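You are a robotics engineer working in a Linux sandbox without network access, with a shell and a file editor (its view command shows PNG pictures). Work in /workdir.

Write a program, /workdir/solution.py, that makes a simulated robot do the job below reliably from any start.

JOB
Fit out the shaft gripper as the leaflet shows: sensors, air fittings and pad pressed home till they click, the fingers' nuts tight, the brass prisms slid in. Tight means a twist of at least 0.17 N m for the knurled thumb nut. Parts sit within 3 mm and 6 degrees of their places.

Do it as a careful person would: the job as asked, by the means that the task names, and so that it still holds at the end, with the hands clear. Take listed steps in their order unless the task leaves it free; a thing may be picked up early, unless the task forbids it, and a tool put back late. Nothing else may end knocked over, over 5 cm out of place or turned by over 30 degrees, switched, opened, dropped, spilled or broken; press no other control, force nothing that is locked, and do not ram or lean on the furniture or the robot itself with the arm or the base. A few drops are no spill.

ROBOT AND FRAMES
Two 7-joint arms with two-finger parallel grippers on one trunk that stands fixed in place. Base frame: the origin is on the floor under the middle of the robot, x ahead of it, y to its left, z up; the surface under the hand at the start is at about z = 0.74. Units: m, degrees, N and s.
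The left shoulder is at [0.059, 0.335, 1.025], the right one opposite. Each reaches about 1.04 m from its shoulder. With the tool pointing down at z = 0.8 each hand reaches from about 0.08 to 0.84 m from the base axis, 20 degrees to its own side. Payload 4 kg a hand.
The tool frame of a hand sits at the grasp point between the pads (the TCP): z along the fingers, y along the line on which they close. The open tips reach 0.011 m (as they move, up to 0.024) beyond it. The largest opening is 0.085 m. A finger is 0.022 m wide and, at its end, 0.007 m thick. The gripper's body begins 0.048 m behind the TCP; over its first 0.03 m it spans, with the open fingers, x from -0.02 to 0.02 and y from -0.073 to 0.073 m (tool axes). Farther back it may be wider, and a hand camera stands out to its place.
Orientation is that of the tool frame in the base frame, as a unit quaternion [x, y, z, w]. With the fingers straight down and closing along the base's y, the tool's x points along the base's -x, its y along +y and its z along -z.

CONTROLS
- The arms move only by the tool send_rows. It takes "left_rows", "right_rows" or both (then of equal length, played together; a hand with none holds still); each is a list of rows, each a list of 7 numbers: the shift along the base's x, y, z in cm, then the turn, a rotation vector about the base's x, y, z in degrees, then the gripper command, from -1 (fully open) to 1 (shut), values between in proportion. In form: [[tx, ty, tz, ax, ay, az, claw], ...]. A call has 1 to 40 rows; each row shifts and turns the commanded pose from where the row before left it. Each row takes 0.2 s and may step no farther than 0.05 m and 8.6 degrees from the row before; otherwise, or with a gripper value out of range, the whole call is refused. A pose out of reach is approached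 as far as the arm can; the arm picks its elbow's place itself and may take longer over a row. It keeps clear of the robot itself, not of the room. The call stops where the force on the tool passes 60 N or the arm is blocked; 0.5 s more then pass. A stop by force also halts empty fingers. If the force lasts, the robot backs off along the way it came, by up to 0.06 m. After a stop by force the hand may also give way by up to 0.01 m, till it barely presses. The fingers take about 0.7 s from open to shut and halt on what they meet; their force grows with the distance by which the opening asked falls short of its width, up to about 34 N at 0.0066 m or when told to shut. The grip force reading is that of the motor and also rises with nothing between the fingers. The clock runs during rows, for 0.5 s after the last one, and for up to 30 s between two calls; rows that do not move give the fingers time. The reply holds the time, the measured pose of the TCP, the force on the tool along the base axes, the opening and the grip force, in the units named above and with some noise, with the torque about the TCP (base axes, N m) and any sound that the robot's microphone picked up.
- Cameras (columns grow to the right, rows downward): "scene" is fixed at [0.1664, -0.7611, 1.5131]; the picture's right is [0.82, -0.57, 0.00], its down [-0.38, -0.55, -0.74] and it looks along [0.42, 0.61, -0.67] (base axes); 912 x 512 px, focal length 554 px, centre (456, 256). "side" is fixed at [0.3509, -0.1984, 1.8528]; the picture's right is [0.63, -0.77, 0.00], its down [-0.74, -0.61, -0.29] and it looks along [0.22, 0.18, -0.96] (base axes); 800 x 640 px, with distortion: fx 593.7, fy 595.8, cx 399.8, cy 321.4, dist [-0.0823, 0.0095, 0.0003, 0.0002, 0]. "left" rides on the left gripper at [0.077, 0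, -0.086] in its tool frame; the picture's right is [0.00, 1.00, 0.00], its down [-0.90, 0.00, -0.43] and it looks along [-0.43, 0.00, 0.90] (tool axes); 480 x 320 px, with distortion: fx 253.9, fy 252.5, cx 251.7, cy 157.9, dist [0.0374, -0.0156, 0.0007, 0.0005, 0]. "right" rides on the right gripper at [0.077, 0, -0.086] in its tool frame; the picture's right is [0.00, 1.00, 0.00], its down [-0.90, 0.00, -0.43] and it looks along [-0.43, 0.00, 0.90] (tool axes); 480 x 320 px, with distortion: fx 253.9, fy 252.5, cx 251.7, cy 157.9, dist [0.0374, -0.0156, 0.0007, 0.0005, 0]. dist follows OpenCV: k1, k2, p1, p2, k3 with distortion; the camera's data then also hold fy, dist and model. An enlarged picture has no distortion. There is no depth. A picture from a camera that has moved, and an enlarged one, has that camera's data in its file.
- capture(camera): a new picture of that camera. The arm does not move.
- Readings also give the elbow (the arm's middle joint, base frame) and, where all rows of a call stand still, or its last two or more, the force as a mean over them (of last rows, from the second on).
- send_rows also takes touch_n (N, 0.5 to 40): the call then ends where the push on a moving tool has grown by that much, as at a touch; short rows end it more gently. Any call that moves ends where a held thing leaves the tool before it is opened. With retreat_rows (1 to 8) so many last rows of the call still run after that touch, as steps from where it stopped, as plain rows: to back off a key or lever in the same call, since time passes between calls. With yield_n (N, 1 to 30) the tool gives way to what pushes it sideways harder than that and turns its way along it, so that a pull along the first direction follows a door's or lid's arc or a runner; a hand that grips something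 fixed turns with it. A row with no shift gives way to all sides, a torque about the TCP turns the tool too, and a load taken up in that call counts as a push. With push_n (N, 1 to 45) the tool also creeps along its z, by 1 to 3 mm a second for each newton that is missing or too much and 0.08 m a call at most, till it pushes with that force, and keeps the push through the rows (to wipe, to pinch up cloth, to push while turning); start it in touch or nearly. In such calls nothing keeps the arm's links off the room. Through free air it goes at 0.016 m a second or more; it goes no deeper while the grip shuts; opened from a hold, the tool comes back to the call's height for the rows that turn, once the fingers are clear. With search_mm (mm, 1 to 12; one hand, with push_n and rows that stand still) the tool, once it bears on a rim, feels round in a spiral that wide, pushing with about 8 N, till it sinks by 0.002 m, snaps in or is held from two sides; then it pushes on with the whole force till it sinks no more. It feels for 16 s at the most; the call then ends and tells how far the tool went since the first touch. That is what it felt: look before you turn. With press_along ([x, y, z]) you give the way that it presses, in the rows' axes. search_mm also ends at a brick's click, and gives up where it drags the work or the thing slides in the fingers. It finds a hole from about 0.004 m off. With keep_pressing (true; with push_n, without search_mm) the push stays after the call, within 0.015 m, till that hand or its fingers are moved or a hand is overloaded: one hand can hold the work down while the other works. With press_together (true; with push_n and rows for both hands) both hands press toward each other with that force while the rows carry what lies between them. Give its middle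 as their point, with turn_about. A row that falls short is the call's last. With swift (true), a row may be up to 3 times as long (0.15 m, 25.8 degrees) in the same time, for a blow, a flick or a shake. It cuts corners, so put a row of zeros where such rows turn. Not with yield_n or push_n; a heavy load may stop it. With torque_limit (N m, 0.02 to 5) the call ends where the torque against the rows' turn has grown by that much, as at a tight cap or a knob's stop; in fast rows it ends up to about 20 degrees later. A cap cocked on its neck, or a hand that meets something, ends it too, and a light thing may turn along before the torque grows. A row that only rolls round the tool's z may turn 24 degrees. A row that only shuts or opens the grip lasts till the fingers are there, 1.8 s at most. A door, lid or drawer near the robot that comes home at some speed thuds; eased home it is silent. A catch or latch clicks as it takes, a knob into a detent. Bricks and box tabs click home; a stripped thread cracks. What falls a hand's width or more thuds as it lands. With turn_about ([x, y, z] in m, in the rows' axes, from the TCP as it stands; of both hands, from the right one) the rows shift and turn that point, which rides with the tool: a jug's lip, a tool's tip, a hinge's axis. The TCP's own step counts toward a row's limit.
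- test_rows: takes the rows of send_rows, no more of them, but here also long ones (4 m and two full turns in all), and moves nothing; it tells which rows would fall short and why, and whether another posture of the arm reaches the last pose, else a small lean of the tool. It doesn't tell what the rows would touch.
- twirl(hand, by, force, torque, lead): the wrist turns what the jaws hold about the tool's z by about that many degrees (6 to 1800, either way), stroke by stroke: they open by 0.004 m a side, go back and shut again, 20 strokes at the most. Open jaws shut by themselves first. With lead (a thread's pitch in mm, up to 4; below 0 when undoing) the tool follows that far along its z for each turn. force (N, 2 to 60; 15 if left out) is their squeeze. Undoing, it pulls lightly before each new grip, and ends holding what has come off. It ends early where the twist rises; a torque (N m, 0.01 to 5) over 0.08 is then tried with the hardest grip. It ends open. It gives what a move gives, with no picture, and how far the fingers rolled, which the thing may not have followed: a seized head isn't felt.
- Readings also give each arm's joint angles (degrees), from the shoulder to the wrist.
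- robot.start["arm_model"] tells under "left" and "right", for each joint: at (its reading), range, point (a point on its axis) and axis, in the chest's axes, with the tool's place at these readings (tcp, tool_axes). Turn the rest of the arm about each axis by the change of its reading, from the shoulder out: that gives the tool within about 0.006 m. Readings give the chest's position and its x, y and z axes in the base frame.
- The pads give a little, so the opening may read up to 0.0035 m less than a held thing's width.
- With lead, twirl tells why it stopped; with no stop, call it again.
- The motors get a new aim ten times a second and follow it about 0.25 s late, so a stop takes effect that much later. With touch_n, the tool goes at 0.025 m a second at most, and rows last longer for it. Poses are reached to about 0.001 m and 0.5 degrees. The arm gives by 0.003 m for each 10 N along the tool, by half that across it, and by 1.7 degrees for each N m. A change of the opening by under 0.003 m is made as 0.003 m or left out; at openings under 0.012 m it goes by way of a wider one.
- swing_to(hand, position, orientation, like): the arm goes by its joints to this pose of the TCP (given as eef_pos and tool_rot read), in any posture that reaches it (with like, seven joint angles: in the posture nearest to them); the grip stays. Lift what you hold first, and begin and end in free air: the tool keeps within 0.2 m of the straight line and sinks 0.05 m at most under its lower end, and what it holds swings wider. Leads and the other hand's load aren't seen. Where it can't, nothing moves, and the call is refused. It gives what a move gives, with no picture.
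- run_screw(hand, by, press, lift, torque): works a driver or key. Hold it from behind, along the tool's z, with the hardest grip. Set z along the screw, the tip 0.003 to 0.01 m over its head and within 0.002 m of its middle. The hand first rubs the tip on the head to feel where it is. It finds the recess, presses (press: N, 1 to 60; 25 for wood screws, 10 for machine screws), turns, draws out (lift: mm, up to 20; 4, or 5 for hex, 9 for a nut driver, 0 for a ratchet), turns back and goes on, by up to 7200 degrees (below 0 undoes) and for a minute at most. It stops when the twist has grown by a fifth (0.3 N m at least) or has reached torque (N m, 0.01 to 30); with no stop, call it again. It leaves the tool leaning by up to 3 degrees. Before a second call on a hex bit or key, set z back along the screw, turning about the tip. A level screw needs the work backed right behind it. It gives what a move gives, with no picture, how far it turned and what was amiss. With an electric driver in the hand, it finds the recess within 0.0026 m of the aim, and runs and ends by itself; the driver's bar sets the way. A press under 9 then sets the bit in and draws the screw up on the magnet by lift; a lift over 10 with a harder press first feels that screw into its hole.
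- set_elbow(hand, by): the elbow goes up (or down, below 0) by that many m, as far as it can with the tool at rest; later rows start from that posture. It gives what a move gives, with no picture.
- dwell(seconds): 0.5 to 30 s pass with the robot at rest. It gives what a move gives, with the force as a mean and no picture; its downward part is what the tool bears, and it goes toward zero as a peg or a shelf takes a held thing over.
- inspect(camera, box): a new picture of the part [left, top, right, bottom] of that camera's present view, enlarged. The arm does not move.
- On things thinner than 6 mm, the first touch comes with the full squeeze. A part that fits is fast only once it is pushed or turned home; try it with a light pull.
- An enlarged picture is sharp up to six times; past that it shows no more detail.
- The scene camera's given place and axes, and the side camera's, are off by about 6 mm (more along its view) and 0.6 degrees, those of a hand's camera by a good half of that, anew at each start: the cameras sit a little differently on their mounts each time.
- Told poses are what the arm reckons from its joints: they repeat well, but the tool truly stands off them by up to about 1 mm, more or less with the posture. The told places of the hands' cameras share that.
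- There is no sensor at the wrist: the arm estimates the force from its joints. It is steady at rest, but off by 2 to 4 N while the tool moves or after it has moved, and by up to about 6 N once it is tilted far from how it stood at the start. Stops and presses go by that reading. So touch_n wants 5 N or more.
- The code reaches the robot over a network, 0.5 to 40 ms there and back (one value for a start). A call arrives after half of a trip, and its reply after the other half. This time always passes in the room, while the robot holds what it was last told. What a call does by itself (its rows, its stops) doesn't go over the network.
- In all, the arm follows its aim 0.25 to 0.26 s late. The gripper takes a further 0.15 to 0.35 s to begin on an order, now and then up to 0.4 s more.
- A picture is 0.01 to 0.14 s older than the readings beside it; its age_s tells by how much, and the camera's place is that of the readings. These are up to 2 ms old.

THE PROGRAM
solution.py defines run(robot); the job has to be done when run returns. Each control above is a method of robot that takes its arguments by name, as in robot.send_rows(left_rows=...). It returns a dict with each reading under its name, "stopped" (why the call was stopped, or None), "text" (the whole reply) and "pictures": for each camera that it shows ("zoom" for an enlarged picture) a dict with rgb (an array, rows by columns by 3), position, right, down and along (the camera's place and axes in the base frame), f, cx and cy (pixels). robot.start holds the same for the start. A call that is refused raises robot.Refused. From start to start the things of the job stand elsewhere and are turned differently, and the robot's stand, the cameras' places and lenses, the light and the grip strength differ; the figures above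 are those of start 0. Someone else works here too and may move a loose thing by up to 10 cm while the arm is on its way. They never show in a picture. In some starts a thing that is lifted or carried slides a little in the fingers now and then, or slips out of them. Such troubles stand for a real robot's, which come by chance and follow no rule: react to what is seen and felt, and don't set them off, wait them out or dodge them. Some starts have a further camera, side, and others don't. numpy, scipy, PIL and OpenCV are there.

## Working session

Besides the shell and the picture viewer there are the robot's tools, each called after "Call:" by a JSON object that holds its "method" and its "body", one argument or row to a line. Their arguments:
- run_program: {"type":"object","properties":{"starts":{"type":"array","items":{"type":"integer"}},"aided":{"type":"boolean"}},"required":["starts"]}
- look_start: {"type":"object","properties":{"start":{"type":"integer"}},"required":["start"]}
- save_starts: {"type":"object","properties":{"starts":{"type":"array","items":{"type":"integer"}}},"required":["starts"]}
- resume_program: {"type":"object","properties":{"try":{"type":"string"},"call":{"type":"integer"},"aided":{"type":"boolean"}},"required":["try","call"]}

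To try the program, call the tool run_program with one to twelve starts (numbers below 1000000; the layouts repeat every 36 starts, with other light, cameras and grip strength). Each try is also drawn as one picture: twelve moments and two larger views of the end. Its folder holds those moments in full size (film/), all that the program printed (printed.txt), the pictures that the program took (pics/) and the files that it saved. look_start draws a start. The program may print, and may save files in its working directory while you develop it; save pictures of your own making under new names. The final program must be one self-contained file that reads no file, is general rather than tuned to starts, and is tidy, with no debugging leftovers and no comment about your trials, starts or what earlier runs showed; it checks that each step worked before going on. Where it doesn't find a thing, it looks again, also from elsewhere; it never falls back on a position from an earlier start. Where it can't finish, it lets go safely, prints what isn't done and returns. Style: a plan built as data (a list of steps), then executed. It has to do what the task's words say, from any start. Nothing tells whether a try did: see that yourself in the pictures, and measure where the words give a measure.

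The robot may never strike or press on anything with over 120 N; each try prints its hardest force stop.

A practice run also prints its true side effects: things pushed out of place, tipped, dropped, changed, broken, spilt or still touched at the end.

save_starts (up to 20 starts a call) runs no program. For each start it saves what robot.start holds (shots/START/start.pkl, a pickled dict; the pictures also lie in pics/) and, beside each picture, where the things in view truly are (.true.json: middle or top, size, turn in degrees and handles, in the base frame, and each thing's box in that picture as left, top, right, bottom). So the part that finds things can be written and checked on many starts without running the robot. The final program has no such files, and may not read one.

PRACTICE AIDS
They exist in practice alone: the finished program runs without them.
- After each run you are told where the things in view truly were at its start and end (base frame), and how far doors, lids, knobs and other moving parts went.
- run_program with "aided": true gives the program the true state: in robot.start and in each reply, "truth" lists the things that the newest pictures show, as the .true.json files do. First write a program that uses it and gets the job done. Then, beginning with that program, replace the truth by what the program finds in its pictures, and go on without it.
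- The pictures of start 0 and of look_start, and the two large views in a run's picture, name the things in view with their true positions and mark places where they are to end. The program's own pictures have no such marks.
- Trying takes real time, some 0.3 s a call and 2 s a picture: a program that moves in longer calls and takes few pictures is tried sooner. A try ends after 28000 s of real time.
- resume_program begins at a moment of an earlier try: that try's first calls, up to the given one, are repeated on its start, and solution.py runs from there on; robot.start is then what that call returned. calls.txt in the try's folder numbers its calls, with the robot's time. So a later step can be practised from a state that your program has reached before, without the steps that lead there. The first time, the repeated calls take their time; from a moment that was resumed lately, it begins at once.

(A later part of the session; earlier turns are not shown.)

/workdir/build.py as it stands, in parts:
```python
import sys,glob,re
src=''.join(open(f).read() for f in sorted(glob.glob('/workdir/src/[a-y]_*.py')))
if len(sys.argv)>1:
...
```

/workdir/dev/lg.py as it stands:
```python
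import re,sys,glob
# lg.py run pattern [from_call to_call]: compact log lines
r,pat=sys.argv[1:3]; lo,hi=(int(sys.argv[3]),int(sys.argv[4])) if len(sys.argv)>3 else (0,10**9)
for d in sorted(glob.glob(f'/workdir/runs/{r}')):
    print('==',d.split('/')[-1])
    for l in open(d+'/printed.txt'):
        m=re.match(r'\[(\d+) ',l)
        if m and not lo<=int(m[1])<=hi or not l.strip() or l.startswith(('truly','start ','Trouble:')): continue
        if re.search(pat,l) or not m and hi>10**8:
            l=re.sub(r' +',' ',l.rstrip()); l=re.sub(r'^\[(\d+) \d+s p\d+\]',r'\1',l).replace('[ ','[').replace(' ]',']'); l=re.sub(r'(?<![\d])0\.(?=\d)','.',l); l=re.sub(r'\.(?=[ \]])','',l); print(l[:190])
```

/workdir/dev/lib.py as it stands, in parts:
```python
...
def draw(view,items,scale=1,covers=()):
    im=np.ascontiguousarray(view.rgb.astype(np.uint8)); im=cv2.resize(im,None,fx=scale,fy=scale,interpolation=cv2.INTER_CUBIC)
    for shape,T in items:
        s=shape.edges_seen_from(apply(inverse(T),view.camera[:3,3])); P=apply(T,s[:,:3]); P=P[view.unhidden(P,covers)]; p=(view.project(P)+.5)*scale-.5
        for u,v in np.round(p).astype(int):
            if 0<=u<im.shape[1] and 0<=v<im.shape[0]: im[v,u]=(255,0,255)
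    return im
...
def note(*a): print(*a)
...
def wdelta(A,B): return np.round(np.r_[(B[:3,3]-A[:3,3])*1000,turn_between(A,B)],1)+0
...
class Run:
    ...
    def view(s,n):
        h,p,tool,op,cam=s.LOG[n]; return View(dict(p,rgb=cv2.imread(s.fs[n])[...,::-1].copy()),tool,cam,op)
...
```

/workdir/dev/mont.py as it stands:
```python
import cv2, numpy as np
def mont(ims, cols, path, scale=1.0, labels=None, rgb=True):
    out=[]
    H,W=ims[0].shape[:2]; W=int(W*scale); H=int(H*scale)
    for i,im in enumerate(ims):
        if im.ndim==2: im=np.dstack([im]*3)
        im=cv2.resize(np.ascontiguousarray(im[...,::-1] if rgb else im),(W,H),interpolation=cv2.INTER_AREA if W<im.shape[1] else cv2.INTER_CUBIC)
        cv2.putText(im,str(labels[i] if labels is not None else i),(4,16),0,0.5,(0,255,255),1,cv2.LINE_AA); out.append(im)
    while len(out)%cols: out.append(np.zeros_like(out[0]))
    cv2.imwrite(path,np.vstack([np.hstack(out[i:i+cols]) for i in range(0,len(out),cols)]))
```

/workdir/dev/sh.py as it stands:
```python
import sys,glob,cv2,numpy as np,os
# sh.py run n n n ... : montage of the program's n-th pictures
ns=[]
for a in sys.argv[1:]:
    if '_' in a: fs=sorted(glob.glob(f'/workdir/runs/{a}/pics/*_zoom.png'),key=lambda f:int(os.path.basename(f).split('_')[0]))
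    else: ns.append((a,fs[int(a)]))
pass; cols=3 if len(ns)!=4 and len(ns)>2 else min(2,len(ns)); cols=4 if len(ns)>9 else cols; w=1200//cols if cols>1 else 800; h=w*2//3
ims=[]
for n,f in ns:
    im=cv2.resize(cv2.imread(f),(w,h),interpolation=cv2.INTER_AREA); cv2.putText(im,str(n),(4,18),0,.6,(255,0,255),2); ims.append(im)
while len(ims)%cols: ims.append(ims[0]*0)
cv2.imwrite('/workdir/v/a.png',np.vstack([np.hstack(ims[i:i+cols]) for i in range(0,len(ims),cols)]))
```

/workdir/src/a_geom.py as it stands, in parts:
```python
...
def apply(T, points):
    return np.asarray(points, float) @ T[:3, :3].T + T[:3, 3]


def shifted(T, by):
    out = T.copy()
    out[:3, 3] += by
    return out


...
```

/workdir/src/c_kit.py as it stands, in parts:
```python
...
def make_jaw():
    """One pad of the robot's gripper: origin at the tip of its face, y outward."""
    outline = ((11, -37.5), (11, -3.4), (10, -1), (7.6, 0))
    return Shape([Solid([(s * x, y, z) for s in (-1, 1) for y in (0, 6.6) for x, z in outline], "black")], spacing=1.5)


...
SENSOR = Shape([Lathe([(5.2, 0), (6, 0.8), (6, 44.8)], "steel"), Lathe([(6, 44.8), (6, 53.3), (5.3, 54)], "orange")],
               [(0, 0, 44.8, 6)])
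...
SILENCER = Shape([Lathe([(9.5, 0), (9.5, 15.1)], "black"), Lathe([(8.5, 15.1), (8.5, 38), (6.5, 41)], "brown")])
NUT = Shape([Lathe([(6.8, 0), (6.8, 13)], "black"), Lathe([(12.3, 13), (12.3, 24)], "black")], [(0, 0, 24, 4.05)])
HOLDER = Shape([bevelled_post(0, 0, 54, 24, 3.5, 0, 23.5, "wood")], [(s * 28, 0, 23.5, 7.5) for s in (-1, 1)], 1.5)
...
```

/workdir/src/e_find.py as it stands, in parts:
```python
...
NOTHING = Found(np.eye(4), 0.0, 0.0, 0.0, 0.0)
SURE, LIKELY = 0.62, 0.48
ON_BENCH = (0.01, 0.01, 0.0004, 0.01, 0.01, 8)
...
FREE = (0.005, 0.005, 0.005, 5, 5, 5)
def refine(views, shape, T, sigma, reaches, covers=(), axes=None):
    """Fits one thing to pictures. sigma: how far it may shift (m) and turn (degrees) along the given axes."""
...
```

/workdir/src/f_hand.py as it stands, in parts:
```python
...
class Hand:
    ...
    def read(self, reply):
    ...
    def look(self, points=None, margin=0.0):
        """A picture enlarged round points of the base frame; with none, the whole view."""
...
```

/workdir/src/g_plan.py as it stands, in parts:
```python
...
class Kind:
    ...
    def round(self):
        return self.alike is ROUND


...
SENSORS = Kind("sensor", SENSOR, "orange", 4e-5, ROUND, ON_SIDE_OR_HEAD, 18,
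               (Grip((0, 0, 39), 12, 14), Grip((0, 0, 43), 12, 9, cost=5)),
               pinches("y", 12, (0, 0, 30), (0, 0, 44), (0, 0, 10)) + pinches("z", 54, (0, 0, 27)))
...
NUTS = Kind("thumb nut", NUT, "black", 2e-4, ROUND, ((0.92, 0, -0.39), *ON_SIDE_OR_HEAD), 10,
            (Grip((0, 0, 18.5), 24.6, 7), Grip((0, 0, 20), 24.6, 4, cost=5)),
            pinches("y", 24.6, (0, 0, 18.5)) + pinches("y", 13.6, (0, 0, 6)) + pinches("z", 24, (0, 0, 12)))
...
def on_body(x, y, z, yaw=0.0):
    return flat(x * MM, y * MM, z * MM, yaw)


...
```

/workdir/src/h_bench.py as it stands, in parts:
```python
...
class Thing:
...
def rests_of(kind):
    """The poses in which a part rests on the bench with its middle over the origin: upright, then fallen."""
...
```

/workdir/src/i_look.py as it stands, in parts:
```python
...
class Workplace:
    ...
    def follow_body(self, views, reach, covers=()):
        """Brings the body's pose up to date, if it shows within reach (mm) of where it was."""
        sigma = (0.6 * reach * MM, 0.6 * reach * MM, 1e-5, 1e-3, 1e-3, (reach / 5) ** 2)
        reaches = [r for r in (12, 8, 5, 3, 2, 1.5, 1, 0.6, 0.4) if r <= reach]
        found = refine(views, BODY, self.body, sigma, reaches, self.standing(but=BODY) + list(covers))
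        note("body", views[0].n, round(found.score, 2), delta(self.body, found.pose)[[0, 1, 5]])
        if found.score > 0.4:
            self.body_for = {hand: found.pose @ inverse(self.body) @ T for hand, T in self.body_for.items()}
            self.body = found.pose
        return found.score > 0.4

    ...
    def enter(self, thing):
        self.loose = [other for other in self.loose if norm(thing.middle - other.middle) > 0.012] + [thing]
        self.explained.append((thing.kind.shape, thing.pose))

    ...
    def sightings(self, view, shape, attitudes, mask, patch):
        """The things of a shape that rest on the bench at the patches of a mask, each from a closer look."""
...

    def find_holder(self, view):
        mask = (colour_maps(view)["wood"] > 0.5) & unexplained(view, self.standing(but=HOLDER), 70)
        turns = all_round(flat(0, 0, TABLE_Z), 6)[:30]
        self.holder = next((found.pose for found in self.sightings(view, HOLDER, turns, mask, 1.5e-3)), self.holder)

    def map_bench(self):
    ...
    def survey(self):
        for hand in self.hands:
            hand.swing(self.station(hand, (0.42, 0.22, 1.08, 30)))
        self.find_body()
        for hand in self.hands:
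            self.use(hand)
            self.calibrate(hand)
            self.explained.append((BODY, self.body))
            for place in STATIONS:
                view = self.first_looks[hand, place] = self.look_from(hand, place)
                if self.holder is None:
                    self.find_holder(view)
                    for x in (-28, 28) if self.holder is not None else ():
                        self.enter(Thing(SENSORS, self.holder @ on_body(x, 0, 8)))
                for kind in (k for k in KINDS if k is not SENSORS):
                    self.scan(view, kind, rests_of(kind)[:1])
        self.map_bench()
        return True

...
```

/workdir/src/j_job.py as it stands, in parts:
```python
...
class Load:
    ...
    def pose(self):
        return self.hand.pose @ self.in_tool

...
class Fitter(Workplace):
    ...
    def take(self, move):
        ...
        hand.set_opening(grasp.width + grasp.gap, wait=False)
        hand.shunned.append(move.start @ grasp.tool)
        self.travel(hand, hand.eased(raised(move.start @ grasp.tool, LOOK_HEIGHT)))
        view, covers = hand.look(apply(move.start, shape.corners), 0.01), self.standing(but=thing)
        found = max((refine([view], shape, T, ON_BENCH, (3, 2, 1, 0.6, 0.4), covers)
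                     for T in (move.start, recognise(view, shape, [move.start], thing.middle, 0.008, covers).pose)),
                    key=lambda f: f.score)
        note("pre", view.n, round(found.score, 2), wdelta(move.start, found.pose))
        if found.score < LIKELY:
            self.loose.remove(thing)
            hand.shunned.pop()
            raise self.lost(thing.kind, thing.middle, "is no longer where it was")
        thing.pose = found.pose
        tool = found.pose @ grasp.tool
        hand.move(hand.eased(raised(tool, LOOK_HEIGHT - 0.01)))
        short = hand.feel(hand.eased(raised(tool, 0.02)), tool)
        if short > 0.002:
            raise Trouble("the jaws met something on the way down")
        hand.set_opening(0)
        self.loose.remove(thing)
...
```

Call:
{"method": "run_program", "body": {
  "starts": [25,26,27,28,29,30]
}}

```text
start 25: the program ran to its end; ended at 721 s after 485 calls; force stops 0; side effects: none; picture: runs/020_start25/film.png
truly, at the start (base frame, m): gripper finger middle [0.663, 0.34, 0.776], turned -137.0 degrees; prism insert middle [0.539, 0.168, 0.758], turned -56.0 degrees; gripper finger middle [0.449, 0.19, 0.776], turned -167.0 degrees; prism insert middle [0.607, -0.326, 0.758], turned -174.0 degrees; gripper finger middle [0.764, 0.226, 0.776], turned -5.0 degrees; prism insert middle [0.617, -0.258, 0.758], turned -74.0 degrees; gripper finger middle [0.618, 0.249, 0.776], turned -137.0 degrees; prism insert middle [0.459, -0.136, 0.758], turned 169.0 degrees; knurled thumb nut middle [0.584, 0.39, 0.752], turned -154.0 degrees; knurled thumb nut middle [0.52, 0.109, 0.752], turned -85.0 degrees; knurled thumb nut middle [0.783, -0.006, 0.752], turned 162.0 degrees; knurled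 thumb nut middle [0.526, 0.275, 0.752], turned 57.0 degrees; proximity sensor middle [0.802, -0.113, 0.775], turned -102.0 degrees; throttle valve middle [0.728, -0.308, 0.758], turned 93.0 degrees; air silencer middle [0.617, -0.451, 0.76], turned -115.0 degrees; proximity sensor middle [0.791, -0.167, 0.775], turned -102.0 degrees
truly, at the end (base frame, m): gripper finger middle [0.663, 0.34, 0.776], turned -137.0 degrees; prism insert middle [0.716, 0.05, 0.854], turned -91.0 degrees; gripper finger middle [0.449, 0.19, 0.776], turned -167.0 degrees; prism insert middle [0.607, -0.326, 0.758], turned -174.0 degrees; gripper finger middle [0.764, 0.226, 0.776], turned -5.0 degrees; prism insert middle [0.617, -0.258, 0.758], turned -74.0 degrees; gripper finger middle [0.717, 0.091, 0.836], turned -91.0 degrees; prism insert middle [0.39, -0.03, 0.758], turned -151.0 degrees; knurled thumb nut middle [0.717, 0.113, 0.83], turned 74.0 degrees; knurled thumb nut middle [0.52, 0.109, 0.752], turned -85.0 degrees; knurled thumb nut middle [0.498, -0.006, 0.752], turned -123.0 degrees; knurled thumb nut middle [0.526, 0.275, 0.752], turned 57.0 degrees; proximity sensor middle [0.802, -0.113, 0.775], turned -102.0 degrees; throttle valve middle [0.658, -0.156, 0.758], turned 109.0 degrees; air silencer middle [0.617, -0.451, 0.76], turned -115.0 degrees; proximity sensor middle [0.681, 0.082, 0.823], turned -157.0 degrees

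start 26: the program ran to its end; ended at 816 s after 523 calls; force stops 0; side effects: none; picture: runs/020_start26/film.png
truly, at the start (base frame, m): gripper finger middle [0.469, 0.083, 0.776], turned 7.0 degrees; prism insert middle [0.408, -0.214, 0.758], turned 24.0 degrees; gripper finger middle [0.689, 0.351, 0.776], turned -15.0 degrees; prism insert middle [0.526, -0.168, 0.758], turned 179.0 degrees; gripper finger middle [0.417, 0.301, 0.776], turned 94.0 degrees; prism insert middle [0.625, -0.206, 0.758], turned -155.0 degrees; gripper finger middle [0.634, 0.563, 0.776], turned -24.0 degrees; prism insert middle [0.407, -0.38, 0.758], turned 33.0 degrees; knurled thumb nut middle [0.737, 0.023, 0.752], turned -52.0 degrees; knurled thumb nut middle [0.587, 0.267, 0.752], turned 119.0 degrees; knurled thumb nut middle [0.341, 0.254, 0.752], turned -63.0 degrees; knurled thumb nut middle [0.598, 0.405, 0.752], turned -61.0 degrees; proximity sensor middle [0.717, -0.167, 0.775], turned -101.0 degrees; throttle valve middle [0.44, -0.06, 0.758], turned 101.0 degrees; air silencer middle [0.405, -0.156, 0.76], turned -172.0 degrees; proximity sensor middle [0.706, -0.222, 0.775], turned -101.0 degrees
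truly, at the end (base frame, m): gripper finger middle [0.469, 0.083, 0.776], turned 7.0 degrees; prism insert middle [0.667, 0.099, 0.854], turned -90.0 degrees; gripper finger middle [0.667, 0.141, 0.836], turned -90.0 degrees; prism insert middle [0.526, -0.168, 0.758], turned 180.0 degrees; gripper finger middle [0.417, 0.301, 0.776], turned 94.0 degrees; prism insert middle [0.625, -0.206, 0.758], turned -155.0 degrees; gripper finger middle [0.45, -0.015, 0.776], turned 150.0 degrees; prism insert middle [0.407, -0.38, 0.758], turned 33.0 degrees; knurled thumb nut middle [0.737, 0.023, 0.752], turned -52.0 degrees; knurled thumb nut middle [0.667, 0.163, 0.83], turned 51.0 degrees; knurled thumb nut middle [0.341, 0.254, 0.752], turned -63.0 degrees; knurled thumb nut middle [0.598, 0.405, 0.752], turned -61.0 degrees; proximity sensor middle [0.631, 0.132, 0.823], turned -65.0 degrees; throttle valve middle [0.521, 0.051, 0.758], turned 127.0 degrees; air silencer middle [0.405, -0.156, 0.76], turned -172.0 degrees; proximity sensor middle [0.706, -0.222, 0.775], turned -101.0 degrees

start 27: the program ran to its end; ended at 745 s after 479 calls; force stops 0; side effects: none; picture: runs/020_start27/film.png
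truly, at the start (base frame, m): gripper finger middle [0.361, 0.127, 0.776], turned -106.0 degrees; prism insert middle [0.496, 0.017, 0.758], turned 28.0 degrees; gripper finger middle [0.433, 0.118, 0.776], turned 91.0 degrees; prism insert middle [0.64, -0.376, 0.758], turned 135.0 degrees; gripper finger middle [0.734, -0.109, 0.776], turned -107.0 degrees; prism insert middle [0.488, -0.336, 0.758], turned -6.0 degrees; gripper finger middle [0.755, 0.106, 0.776], turned -82.0 degrees; prism insert middle [0.727, -0.49, 0.758], turned 77.0 degrees; knurled thumb nut middle [0.526, 0.375, 0.752], turned -142.0 degrees; knurled thumb nut middle [0.662, 0.275, 0.752], turned -128.0 degrees; knurled thumb nut middle [0.635, 0.206, 0.752], turned -29.0 degrees; knurled thumb nut middle [0.474, 0.327, 0.752], turned 72.0 degrees; proximity sensor middle [0.558, -0.298, 0.775], turned -78.0 degrees; throttle valve middle [0.549, -0.186, 0.758], turned 58.0 degrees; air silencer middle [0.742, -0.221, 0.76], turned 160.0 degrees; proximity sensor middle [0.57, -0.353, 0.775], turned -78.0 degrees
truly, at the end (base frame, m): gripper finger middle [0.667, 0.041, 0.836], turned -90.0 degrees; prism insert middle [0.496, 0.017, 0.758], turned 28.0 degrees; gripper finger middle [0.433, 0.118, 0.776], turned 91.0 degrees; prism insert middle [0.64, -0.376, 0.758], turned 135.0 degrees; gripper finger middle [0.734, -0.11, 0.776], turned -107.0 degrees; prism insert middle [0.488, -0.336, 0.758], turned -6.0 degrees; gripper finger middle [0.755, 0.106, 0.776], turned -82.0 degrees; prism insert middle [0.667, -0.001, 0.854], turned -90.0 degrees; knurled thumb nut middle [0.526, 0.375, 0.752], turned -142.0 degrees; knurled thumb nut middle [0.662, 0.275, 0.752], turned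 -128.0 degrees; knurled thumb nut middle [0.667, 0.063, 0.83], turned -116.0 degrees; knurled thumb nut middle [0.474, 0.327, 0.752], turned 72.0 degrees; proximity sensor middle [0.557, -0.298, 0.775], turned -78.0 degrees; throttle valve middle [0.549, -0.186, 0.758], turned 58.0 degrees; air silencer middle [0.549, 0.045, 0.791], turned 165.0 degrees; proximity sensor middle [0.631, 0.032, 0.823], turned -44.0 degrees

start 28: the program ran to its end; ended at 632 s after 455 calls; force stops 0; side effects: none; picture: runs/020_start28/film.png
truly, at the start (base frame, m): gripper finger middle [0.403, -0.028, 0.776], turned -92.0 degrees; prism insert middle [0.759, -0.337, 0.758], turned 93.0 degrees; gripper finger middle [0.619, 0.313, 0.776], turned -51.0 degrees; prism insert middle [0.666, -0.425, 0.758], turned 94.0 degrees; gripper finger middle [0.791, 0.377, 0.776], turned 102.0 degrees; prism insert middle [0.556, -0.234, 0.758], turned 27.0 degrees; gripper finger middle [0.535, 0.232, 0.776], turned -170.0 degrees; prism insert middle [0.398, -0.208, 0.758], turned -124.0 degrees; knurled thumb nut middle [0.49, 0.418, 0.752], turned 94.0 degrees; knurled thumb nut middle [0.759, 0.06, 0.752], turned 103.0 degrees; knurled thumb nut middle [0.335, 0.053, 0.752], turned -51.0 degrees; knurled thumb nut middle [0.605, 0.159, 0.752], turned -58.0 degrees; proximity sensor middle [0.691, -0.229, 0.775], turned -105.0 degrees; throttle valve middle [0.471, -0.166, 0.758], turned -80.0 degrees; air silencer middle [0.459, -0.045, 0.76], turned -161.0 degrees; proximity sensor middle [0.676, -0.283, 0.775], turned -105.0 degrees
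truly, at the end (base frame, m): gripper finger middle [0.403, -0.028, 0.776], turned -92.0 degrees; prism insert middle [0.666, -0.001, 0.854], turned -91.0 degrees; gripper finger middle [0.667, 0.041, 0.836], turned -91.0 degrees; prism insert middle [0.672, -0.352, 0.758], turned 126.0 degrees; gripper finger middle [0.791, 0.377, 0.776], turned 102.0 degrees; prism insert middle [0.557, -0.234, 0.758], turned 25.0 degrees; gripper finger middle [0.535, 0.232, 0.776], turned -170.0 degrees; prism insert middle [0.398, -0.208, 0.758], turned -124.0 degrees; knurled thumb nut middle [0.49, 0.418, 0.752], turned 94.0 degrees; knurled thumb nut middle [0.759, 0.06, 0.752], turned 103.0 degrees; knurled thumb nut middle [0.335, 0.053, 0.752], turned -51.0 degrees; knurled thumb nut middle [0.636, 0.238, 0.752], turned 114.0 degrees; proximity sensor middle [0.691, -0.229, 0.775], turned -105.0 degrees; throttle valve middle [0.471, -0.166, 0.758], turned -80.0 degrees; air silencer middle [0.549, 0.045, 0.791], turned 50.0 degrees; proximity sensor middle [0.631, 0.032, 0.823], turned -177.0 degrees

start 29: the program ran to its end; ended at 791 s after 501 calls; force stops 0; side effects: none; picture: runs/020_start29/film.png
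truly, at the start (base frame, m): gripper finger middle [0.759, 0.062, 0.776], turned 90.0 degrees; prism insert middle [0.762, -0.04, 0.758], turned 51.0 degrees; gripper finger middle [0.824, 0.44, 0.776], turned -179.0 degrees; prism insert middle [0.524, -0.235, 0.758], turned 8.0 degrees; gripper finger middle [0.723, 0.28, 0.776], turned 180.0 degrees; prism insert middle [0.708, -0.371, 0.758], turned 49.0 degrees; gripper finger middle [0.5, 0.254, 0.776], turned -59.0 degrees; prism insert middle [0.59, -0.295, 0.758], turned -2.0 degrees; knurled thumb nut middle [0.566, 0.315, 0.752], turned -158.0 degrees; knurled thumb nut middle [0.38, 0.28, 0.752], turned 144.0 degrees; knurled thumb nut middle [0.354, 0.049, 0.752], turned 167.0 degrees; knurled thumb nut middle [0.738, 0.371, 0.752], turned 33.0 degrees; proximity sensor middle [0.746, -0.224, 0.775], turned -88.0 degrees; throttle valve middle [0.465, -0.063, 0.758], turned 120.0 degrees; air silencer middle [0.665, -0.306, 0.76], turned 162.0 degrees; proximity sensor middle [0.747, -0.28, 0.775], turned -88.0 degrees
truly, at the end (base frame, m): gripper finger middle [0.759, 0.062, 0.776], turned 90.0 degrees; prism insert middle [0.762, -0.04, 0.758], turned 51.0 degrees; gripper finger middle [0.824, 0.44, 0.776], turned -179.0 degrees; prism insert middle [0.575, -0.268, 0.758], turned -39.0 degrees; gripper finger middle [0.723, 0.28, 0.776], turned 180.0 degrees; prism insert middle [0.666, -0.001, 0.854], turned -91.0 degrees; gripper finger middle [0.667, 0.041, 0.836], turned -91.0 degrees; prism insert middle [0.592, -0.298, 0.758], turned -4.0 degrees; knurled thumb nut middle [0.667, 0.063, 0.83], turned -160.0 degrees; knurled thumb nut middle [0.38, 0.28, 0.752], turned 144.0 degrees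; knurled thumb nut middle [0.354, 0.049, 0.752], turned 167.0 degrees; knurled thumb nut middle [0.738, 0.371, 0.752], turned 33.0 degrees; proximity sensor middle [0.746, -0.224, 0.775], turned -89.0 degrees; throttle valve middle [0.498, -0.037, 0.758], turned 142.0 degrees; air silencer middle [0.665, -0.306, 0.76], turned 162.0 degrees; proximity sensor middle [0.631, 0.032, 0.823], turned -57.0 degrees

start 30: the program ran to its end; ended at 878 s after 509 calls; force stops 0; side effects: none; picture: runs/020_start30/film.png
truly, at the start (base frame, m): gripper finger middle [0.4, 0.214, 0.776], turned 103.0 degrees; prism insert middle [0.631, -0.001, 0.758], turned 45.0 degrees; gripper finger middle [0.678, 0.423, 0.776], turned 176.0 degrees; prism insert middle [0.807, -0.239, 0.758], turned 159.0 degrees; gripper finger middle [0.609, 0.643, 0.776], turned -75.0 degrees; prism insert middle [0.667, -0.279, 0.758], turned -46.0 degrees; gripper finger middle [0.718, 0.555, 0.776], turned -103.0 degrees; prism insert middle [0.604, -0.136, 0.758], turned -144.0 degrees; knurled thumb nut middle [0.522, 0.329, 0.752], turned -49.0 degrees; knurled thumb nut middle [0.441, 0.329, 0.752], turned 19.0 degrees; knurled thumb nut middle [0.59, 0.342, 0.752], turned 33.0 degrees; knurled thumb nut middle [0.725, 0.329, 0.752], turned -174.0 degrees; proximity sensor middle [0.673, -0.097, 0.775], turned -62.0 degrees; throttle valve middle [0.74, 0.165, 0.758], turned 47.0 degrees; air silencer middle [0.457, -0.054, 0.76], turned 130.0 degrees; proximity sensor middle [0.699, -0.146, 0.775], turned -62.0 degrees
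truly, at the end (base frame, m): gripper finger middle [0.4, 0.214, 0.776], turned 103.0 degrees; prism insert middle [0.667, 0.199, 0.854], turned -90.0 degrees; gripper finger middle [0.678, 0.423, 0.776], turned 176.0 degrees; prism insert middle [0.807, -0.239, 0.758], turned 159.0 degrees; gripper finger middle [0.395, 0.038, 0.776], turned 30.0 degrees; prism insert middle [0.667, -0.279, 0.758], turned -46.0 degrees; gripper finger middle [0.667, 0.241, 0.836], turned -90.0 degrees; prism insert middle [0.579, -0.154, 0.752], turned -145.0 degrees; knurled thumb nut middle [0.667, 0.263, 0.83], turned -78.0 degrees; knurled thumb nut middle [0.441, 0.329, 0.752], turned 19.0 degrees; knurled thumb nut middle [0.59, 0.342, 0.752], turned 33.0 degrees; knurled thumb nut middle [0.739, 0.215, 0.752], turned -169.0 degrees; proximity sensor middle [0.631, 0.232, 0.823], turned 118.0 degrees; throttle valve middle [0.549, 0.195, 0.788], turned 10.0 degrees; air silencer middle [0.549, 0.245, 0.791], turned 97.0 degrees; proximity sensor middle [0.699, -0.146, 0.775], turned -62.0 degrees
```

```bash
cd /workdir && python dev/lg.py '020*' 'TROUBLE(?!.*slipped)|left the tool|FAILED|FOUND|GIVE|MAKE|UNCOVER|STUDY|SEARCH|pushed|crack|Error|STEPDONE.*(left \[.+\]|missing [1-9])' | sed 's/stopped in row//; s/; the commanded.*//'
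```

```text
== 020_start25
73 FOUND [4, 4, 1, 2, 2, 4, 2]
88 SEARCH pad True pics 52 55 [.09 -.312 .012] 90 .75
156 STUDY 72 2 [.716 .03 .802] 78 .58 1.0
156 SEARCH sensor True pics 67 75 [.034 .01 .062] 78 .58
211 SEARCH throttle valve True pics 87 90 [-.023 -.178 .018] 0 .77
257 SEARCH silencer True pics 99 103 [.047 -.338 .009] 92 .81
312 SEARCH finger True pics 115 117 [.127 .044 .015] 90 .87
365 SEARCH thumb nut True pics 129 131 [-.04 .203 .013] 180 .69
426 SEARCH prism True pics 146 150 [-.317 -.074 .014] 90 .69
426 MAKE WAY thumb nut
== 020_start26
85 FOUND [4, 4, 1, 2, 2, 4, 2]
100 SEARCH pad True pics 64 67 [-.116 -.209 .012] 90 .79
184 STUDY 85 1 [.661 .024 .827] 0 .8 1.0
184 SEARCH sensor True pics 82 88 [.03 -.046 .087] 0 .8
222 SEARCH throttle valve True pics 97 99 [-.11 -.019 .018] 0 .89
281 STUDY 115 2 [.727 -.162 .781] 12 .12 .86
296 STUDY 123 2 [.727 -.162 .78] 8 .11 .85
343 STUDY 146 2 [.634 .084 .843] 172 .22 .96
353 STUDY 149 1 [.409 -.204 .798] 0 .67 1.0
353 SEARCH silencer True pics 108 152 [-.222 -.273 .058] 0 .67
395 SEARCH finger True pics 161 163 [-.032 .341 .015] 90 .74
440 SEARCH thumb nut True pics 175 178 [-.015 .179 .013] 90 .77
492 SEARCH prism True pics 190 197 [-.201 -.252 .018] 0 .73
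== 020_start27
80 FOUND [4, 4, 1, 2, 2, 4, 2]
95 SEARCH pad True pics 59 62 [.169 -.293 .012] 90 .81
166 SEARCH sensor True pics 77 80 [-.016 -.298 .006] 90 .71
242 STUDY 100 1 [.561 .035 .782] 89 .61 .98
242 SEARCH throttle valve True pics 92 103 [-.069 .063 .043] 89 .61
262 STOPPED  25 (left hand): the held thing left the tool
273 SEARCH throttle valve True pics 108 114 [-.219 .009 .01] 90 .67
329 SEARCH silencer True pics 126 129 [.122 -.017 .009] 92 .77
383 SEARCH finger True pics 141 144 [-.135 .117 .036] 0 .75
415 SEARCH thumb nut True pics 153 155 [.014 .19 .012] 0 .71
449 SEARCH prism True pics 164 167 [.062 -.44 .015] 90 .78
== 020_start28
70 FOUND [4, 4, 1, 2, 2, 4, 2]
85 SEARCH pad True pics 49 52 [-.057 -.168 .011] 90 .81
143 SEARCH sensor True pics 64 67 [.123 -.005 .005] 90 .69
210 SEARCH throttle valve True pics 82 85 [-.07 -.313 .009] 90 .66
266 SEARCH silencer True pics 97 100 [-.144 .025 .008] 92 .67
318 SEARCH finger True pics 112 114 [-.009 .303 .036] 0 .86
351 SEARCH thumb nut True pics 123 125 [.004 .268 .013] 180 .68
353 TROUBLE the thumb nut is no longer where it was
358 SEARCH thumb nut True pics 126 128 [.005 .268 .013] 180 .65
360 TROUBLE the thumb nut is no longer where it was
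365 SEARCH thumb nut True pics 129 131 [.005 .268 .013] 180 .65
367 TROUBLE the thumb nut is no longer where it was
373 SEARCH thumb nut True pics 132 135 [.005 .268 .013] 180 .64
375 TROUBLE the thumb nut is no longer where it was
380 SEARCH thumb nut True pics 136 138 [.004 .268 .013] 180 .64
382 TROUBLE the thumb nut is no longer where it was
387 SEARCH thumb nut True pics 139 141 [.005 .268 .013] 180 .63
389 TROUBLE the thumb nut is no longer where it was
394 SEARCH thumb nut True pics 142 144 [.005 .268 .013] 180 .65
396 TROUBLE the thumb nut is no longer where it was
397 FAILED 11 fallen left [] missing 1
401 SEARCH thumb nut True pics 145 147 [.005 .268 .013] 180 .64
416 SEARCH prism True pics 149 152 [.04 -.323 .017] 0 .75
455 STEPDONE 15 fallen left ['thumb nut'] missing 0
== 020_start29
75 FOUND [4, 4, 1, 2, 2, 4, 2]
90 SEARCH pad True pics 54 57 [-.015 -.25 .012] 90 .81
211 STUDY 100 2 [.748 -.28 .776] 0 .72 .81
211 SEARCH sensor True pics 72 103 [.116 -.25 .036] 0 .72
252 SEARCH throttle valve True pics 112 114 [-.133 -.008 .018] 0 .86
309 STUDY 129 2 [.749 -.282 .782] 0 .11 .87
322 STUDY 134 2 [.54 .018 .79] 0 .81 .91
322 SEARCH silencer True pics 123 137 [-.091 .048 .05] 0 .81
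363 SEARCH finger True pics 146 148 [.063 .217 .015] 90 .89
423 SEARCH thumb nut True pics 163 165 [-.055 .172 .013] 180 .66
482 SEARCH prism True pics 180 183 [-.057 -.239 .018] 0 .82
== 020_start30
71 FOUND [4, 4, 1, 2, 2, 4, 2]
96 STUDY 53 2 [.604 .165 .804] 90 .65 1.0
96 SEARCH pad True pics 50 56 [-.027 -.005 .064] 90 .65
166 STUDY 76 2 [.675 -.117 .769] 90 .56 .99
166 SEARCH sensor True pics 68 79 [.043 -.287 .03] 90 .56
240 STUDY 97 3 [.655 .178 .81] 0 .67 .98
240 SEARCH throttle valve True pics 94 100 [.024 .008 .07] 0 .67
283 SEARCH silencer True pics 109 111 [-.15 -.096 .009] 92 .82
364 STUDY 132 1 [.699 .667 .751] 137 .66 1.0
364 SEARCH finger True pics 126 135 [.069 .496 .011] 137 .66
391 TROUBLE the finger is no longer where it was
396 SEARCH finger True pics 142 144 [-.237 -.131 .036] 0 .8
429 SEARCH thumb nut True pics 153 155 [.108 .045 .012] 0 .92
466 SEARCH prism True pics 164 170 [-.054 -.324 .013] 90 .63
509 STEPDONE 15 fallen left ['prism'] missing 0
```

```bash
cd /workdir && python dev/lg.py '020_start28' 'take|pre' 350 370 | cut -c1-150; python dev/lg.py '020_start27' 'take|pre|watch|STOP' 242 280 | cut -c1-150; python dev/lg.py '020_start30' 'take|pre |watch|STOP|down|DROP' 364 400 | cut -c1-150;  python dev/lg.py '020_start30' 'take|pre |watch|STOP|down|DROP' 440 480 | cut -c1-150; cd dev; rm -f ../v/a.png; python sh.py 020_start28 124 125 128 020_start27 104 105 020_start30 141 164 169 143
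```

```text
== 020_start28
351 take left cost 151 lean 60 30 y (0, 0, 6) 7 [.635 .238 .752] [.466 .118 .752]
353 pre 125 .47 [.8 -.1 1.2 0 0 -.1]
358 take left cost 151 lean 60 30 y (0, 0, 6) 7 [.636 .238 .752] [.466 .118 .752]
360 pre 128 .46 [.2 .6 .8 0 0 -.1]
365 take left cost 151 lean 60 30 y (0, 0, 6) 7 [.636 .238 .752] [.466 .118 .752]
367 pre 131 .44 [.6 .3 1.3 0 0 -.1]
== 020_start27
242 take right cost 140 lean 3 0 z (0, 0, 18) -7 [.561 .035 .782] [.468 -.066 .749]
244 pre 103 .8 [.8 -.3 -1.2 0 0 -.4]
248 watch 104 .83 [-.2 .6 -.5] .89 .0365
250 watch 105 .79 [0 -.2 -.3] .81 .0365
254 STEP press a throttle valve onto the inner left nipple
254 take left cost 47 lean 40 50 y (0, 0, 12) 0 [.45 -.066 .749] [.45 -.066 .74]
257 pre 106 .79 [2.8 -1.5 .3 0 0 .9]
261 watch 107 .76 [-.3 0 .3] .76 .0188
262 STOPPED stopped in row 25 (left hand): the held thing left the tool; the commanded pose is now the measured one
263 STEP press a throttle valve onto the inner left nipple
273 take left cost 53 lean 30 60 y (0, 0, 12) 0 [.411 -.02 .749] [.41 -.022 .74]
276 pre 114 .72 [.2 -.7 -.5 0 0 .8]
280 watch 115 .73 [-.1 0 .5] .74 .0188
== 020_start30
364 take left cost 247 lean 8 8 y (29, 0, 56) .0 [.699 .667 .751] [.427 .058 .775]
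366 pre 135 .61 [.2 -.3 -1.7 0 0 0]
370 watch 136 .68 [.1 -.2 0] .69 .03
372 watch 137 .68 [.1 .1 -.1] .68 .03
374 down [.8 -1 .3 .1 0 -.3]
376 take left cost 182 lean 47 55 y (29, 0, 30) 0 [.406 .046 .749] [.424 .056 .762]
378 pre 138 .74 [.1 -.7 .1 0 0 .2]
382 watch 139 .65 [-.3 .1 -.1] .67 .03
384 watch 140 .78 [-.1 -.1 0] .78 .03
386 down [.5 -.6 .3 -.3 .4 .1]
388 take right cost 20 lean 0 35 y (29, 0, 56) .0 [.406 .046 .792] [.406 .046 .74]
391 pre 141 .08 [3.9 -5.2 -.7 0 0 -7]
396 take left cost 1 lean 0 0 x (28.8, 0, 54) .0 [.718 .556 .776] seat
400 pre 144 .86 [0 -.5 -.6 0 0 -.1]
== 020_start30
440 watch 159 .55 [0 .1 -.2] .58 .0248
446 take left cost 11 lean 0 0 y (10.5, 0, 28) .0 [.632 -.001 .758] seat
448 pre 162 .79 [-.1 .3 .2 0 0 -.4]
452 watch 163 .8 [.3 .3 .3] .8 .03
455 DROPPED row 6 [.014 -.121 .195]
466 take right cost 112 lean 0 0 z (3, 0, 18) 0 [.655 -.165 .752] [.556 -.058 .752]
468 pre 170 .9 [.3 .7 .6 0 0 -.1]
472 watch 171 .9 [.3 .2 -.2] .9 .036
474 watch 172 .88 [0 0 0] .87 .036
476 down [.5 .3 .6 -.3 .1 0]
478 take left cost 54 lean 40 50 y (1, 0, 18) 0 [.538 -.058 .752] [.538 -.058 .74]
```

View /workdir/v/a.png

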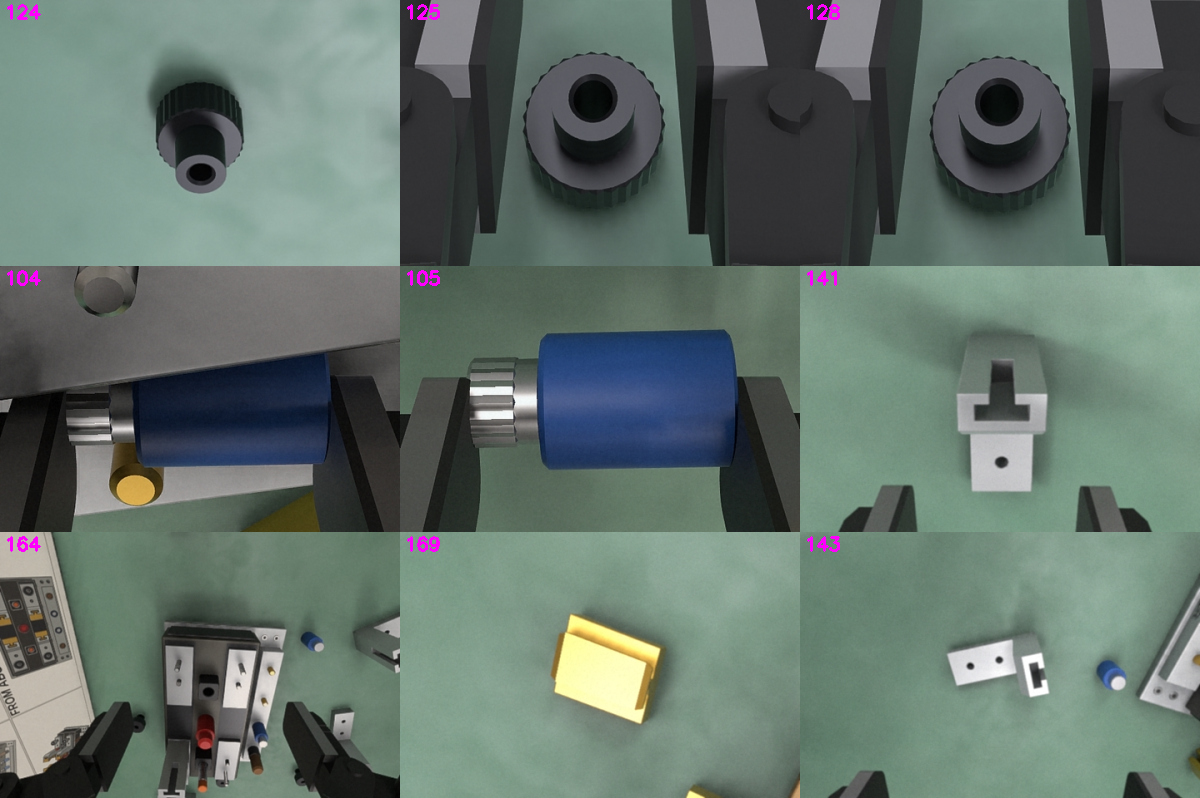

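```bash
cd /workdir/dev && cat > t_x.py <<'EOF'
from lib import *
R=Run('020_start28')
ims=[]
for n in (124,125,128):
    v=R.view(n)
    T=shifted(rests_of(NUTS)[3],(.6358,.238,0))
    f=refine([v],NUT,T,ON_BENCH,(3,2,1,.6,.4)); print(n,f.support,f.colour,f.in_sight,f.pose[:3,3])
    g=refine([v],NUT,f.pose,FREE,(1,.6,.4,.4)); print(n,g.support,g.colour,wdelta(f.pose,g.pose))
    ims.append(draw(v,[(NUT,f.pose)]))
cv2.imwrite('../v/a.png',np.hstack([cv2.resize(i,(720,480)) for i in ims[1:]])[...,::-1])
EOF
rm -f ../v/a.png; python t_x.py; grep -h "\] pre " ../runs/0{13,15,19,20}*/printed.txt | awk '{print $6}' | sort -n | head -40 | tr '\n' ' '
```

```text
124 0.6775270686201224 0.9622578620910645 1.0 [0.635 0.238 0.764]
124 0.7497515471837074 0.9588085412979126 [ 0.3 -2.   1.8  2.   0.3  0. ]
125 0.6116238088702999 0.4507051408290863 1.0 [0.636 0.238 0.765]
125 0.6457577564639675 0.46212098002433777 [ 0.1  0.4  0.9 -0.7  0.1  0. ]
128 0.49408438282562733 0.45351478457450867 0.9822695035460993 [0.636 0.237 0.763]
128 0.5828724760160173 0.4832432270050049 [ 0.4 -0.1 -1.7 -1.3  1.7  0. ]
0.0 0.0 0.0 0.0 0.0 0.0 0.0 0.08 0.44 0.44 0.45 0.45 0.46 0.46 0.47 0.55 0.58 0.58 0.59 0.6 0.61 0.61 0.63 0.63 0.63 0.64 0.64 0.65 0.65 0.65 0.66 0.66 0.66 0.67 0.67 0.67 0.68 0.68 0.68 0.68 
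```

```bash
cd /workdir && python - <<'EOF'
def sub(p,a,b):
    s=open(p).read(); assert s.count(a)==1,(p,a,s.count(a)); open(p,'w').write(s.replace(a,b))
sub('src/e_find.py','SURE, LIKELY = 0.62, 0.48','SURE, LIKELY, PASSABLE, FAINT = 0.62, 0.48, 0.4, 0.33')
sub('src/j_job.py','''        if found.score < LIKELY:
            self.loose.remove(thing)
            hand.shunned.pop()
''','''        if found.score < FAINT:
            self.loose.remove(thing)
''')
sub('src/j_job.py','if found.score > 0.4:','if found.score > PASSABLE:')
sub('src/i_look.py','        if found.score > 0.4:\n','        if found.score > PASSABLE:\n')
sub('src/i_look.py','return found.score > 0.4','return found.score > PASSABLE')
sub('src/c_kit.py','"black")], [(0, 0, 24, 4.05)])','"black")],\n            [(0, 0, z, 4.05) for z in (0, 24)])')
sub('src/i_look.py','''        self.holder = next((found.pose for found in self.sightings(view, HOLDER, turns, mask, 1.5e-3)), self.holder)
''','''        for holder in itertools.islice(self.sightings(view, HOLDER, turns, mask, 1.5e-3), 1):
            self.holder = holder.pose
            for T in (self.holder @ on_body(x, 0, 8) for x in (-28, 28)):
                closer = self.hand.look(apply(T, SENSOR.corners), 0.01)
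                found = refine([closer], SENSOR, T, ON_BENCH, (3, 2, 1, 0.6), [(HOLDER, self.holder)])
                note("HOLE", closer.n, round(found.score, 2), round(found.in_sight, 2), wdelta(T, found.pose)[:3])
                if found.score > PASSABLE:
                    self.enter(Thing(SENSORS, found.pose, found.score))
''')
sub('src/i_look.py','''    def find_holder(self, view):
''','''    def find_holder(self, view):
        """Enters the wooden holder and the sensors that stand in it."""
''')
sub('src/i_look.py','''                if self.holder is None:
                    self.find_holder(view)
                    for x in (-28, 28) if self.holder is not None else ():
                        self.enter(Thing(SENSORS, self.holder @ on_body(x, 0, 8)))
''','''                self.find_holder(view)
''')
EOF
grep -n "def fallen" -A3 src/h_bench.py; python build.py full drop
```

```text
21:    def fallen(self):
22-        return not self.upright or self.middle[2] > TABLE_Z + self.kind.shape.middle[2] + 0.01
23-
24-
2107 lines
```

```bash
cd /workdir && cat > dev/ed.py <<'EOF'
def sub(p,a,b):
    p='/workdir/src/'+p+'.py'; s=open(p).read(); assert s.count(a)==1,(p,a,s.count(a)); open(p,'w').write(s.replace(a,b))
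EOF
cd dev && python - <<'EOF'
from ed import sub
sub('i_look','''                self.find_holder(view)
                for kind''','''                if sum(thing.kind is SENSORS for thing in self.loose) < 2:
                    self.find_holder(view)
                for kind''')
EOF
cd .. && python build.py full drop
```

```text
2108 lines
```

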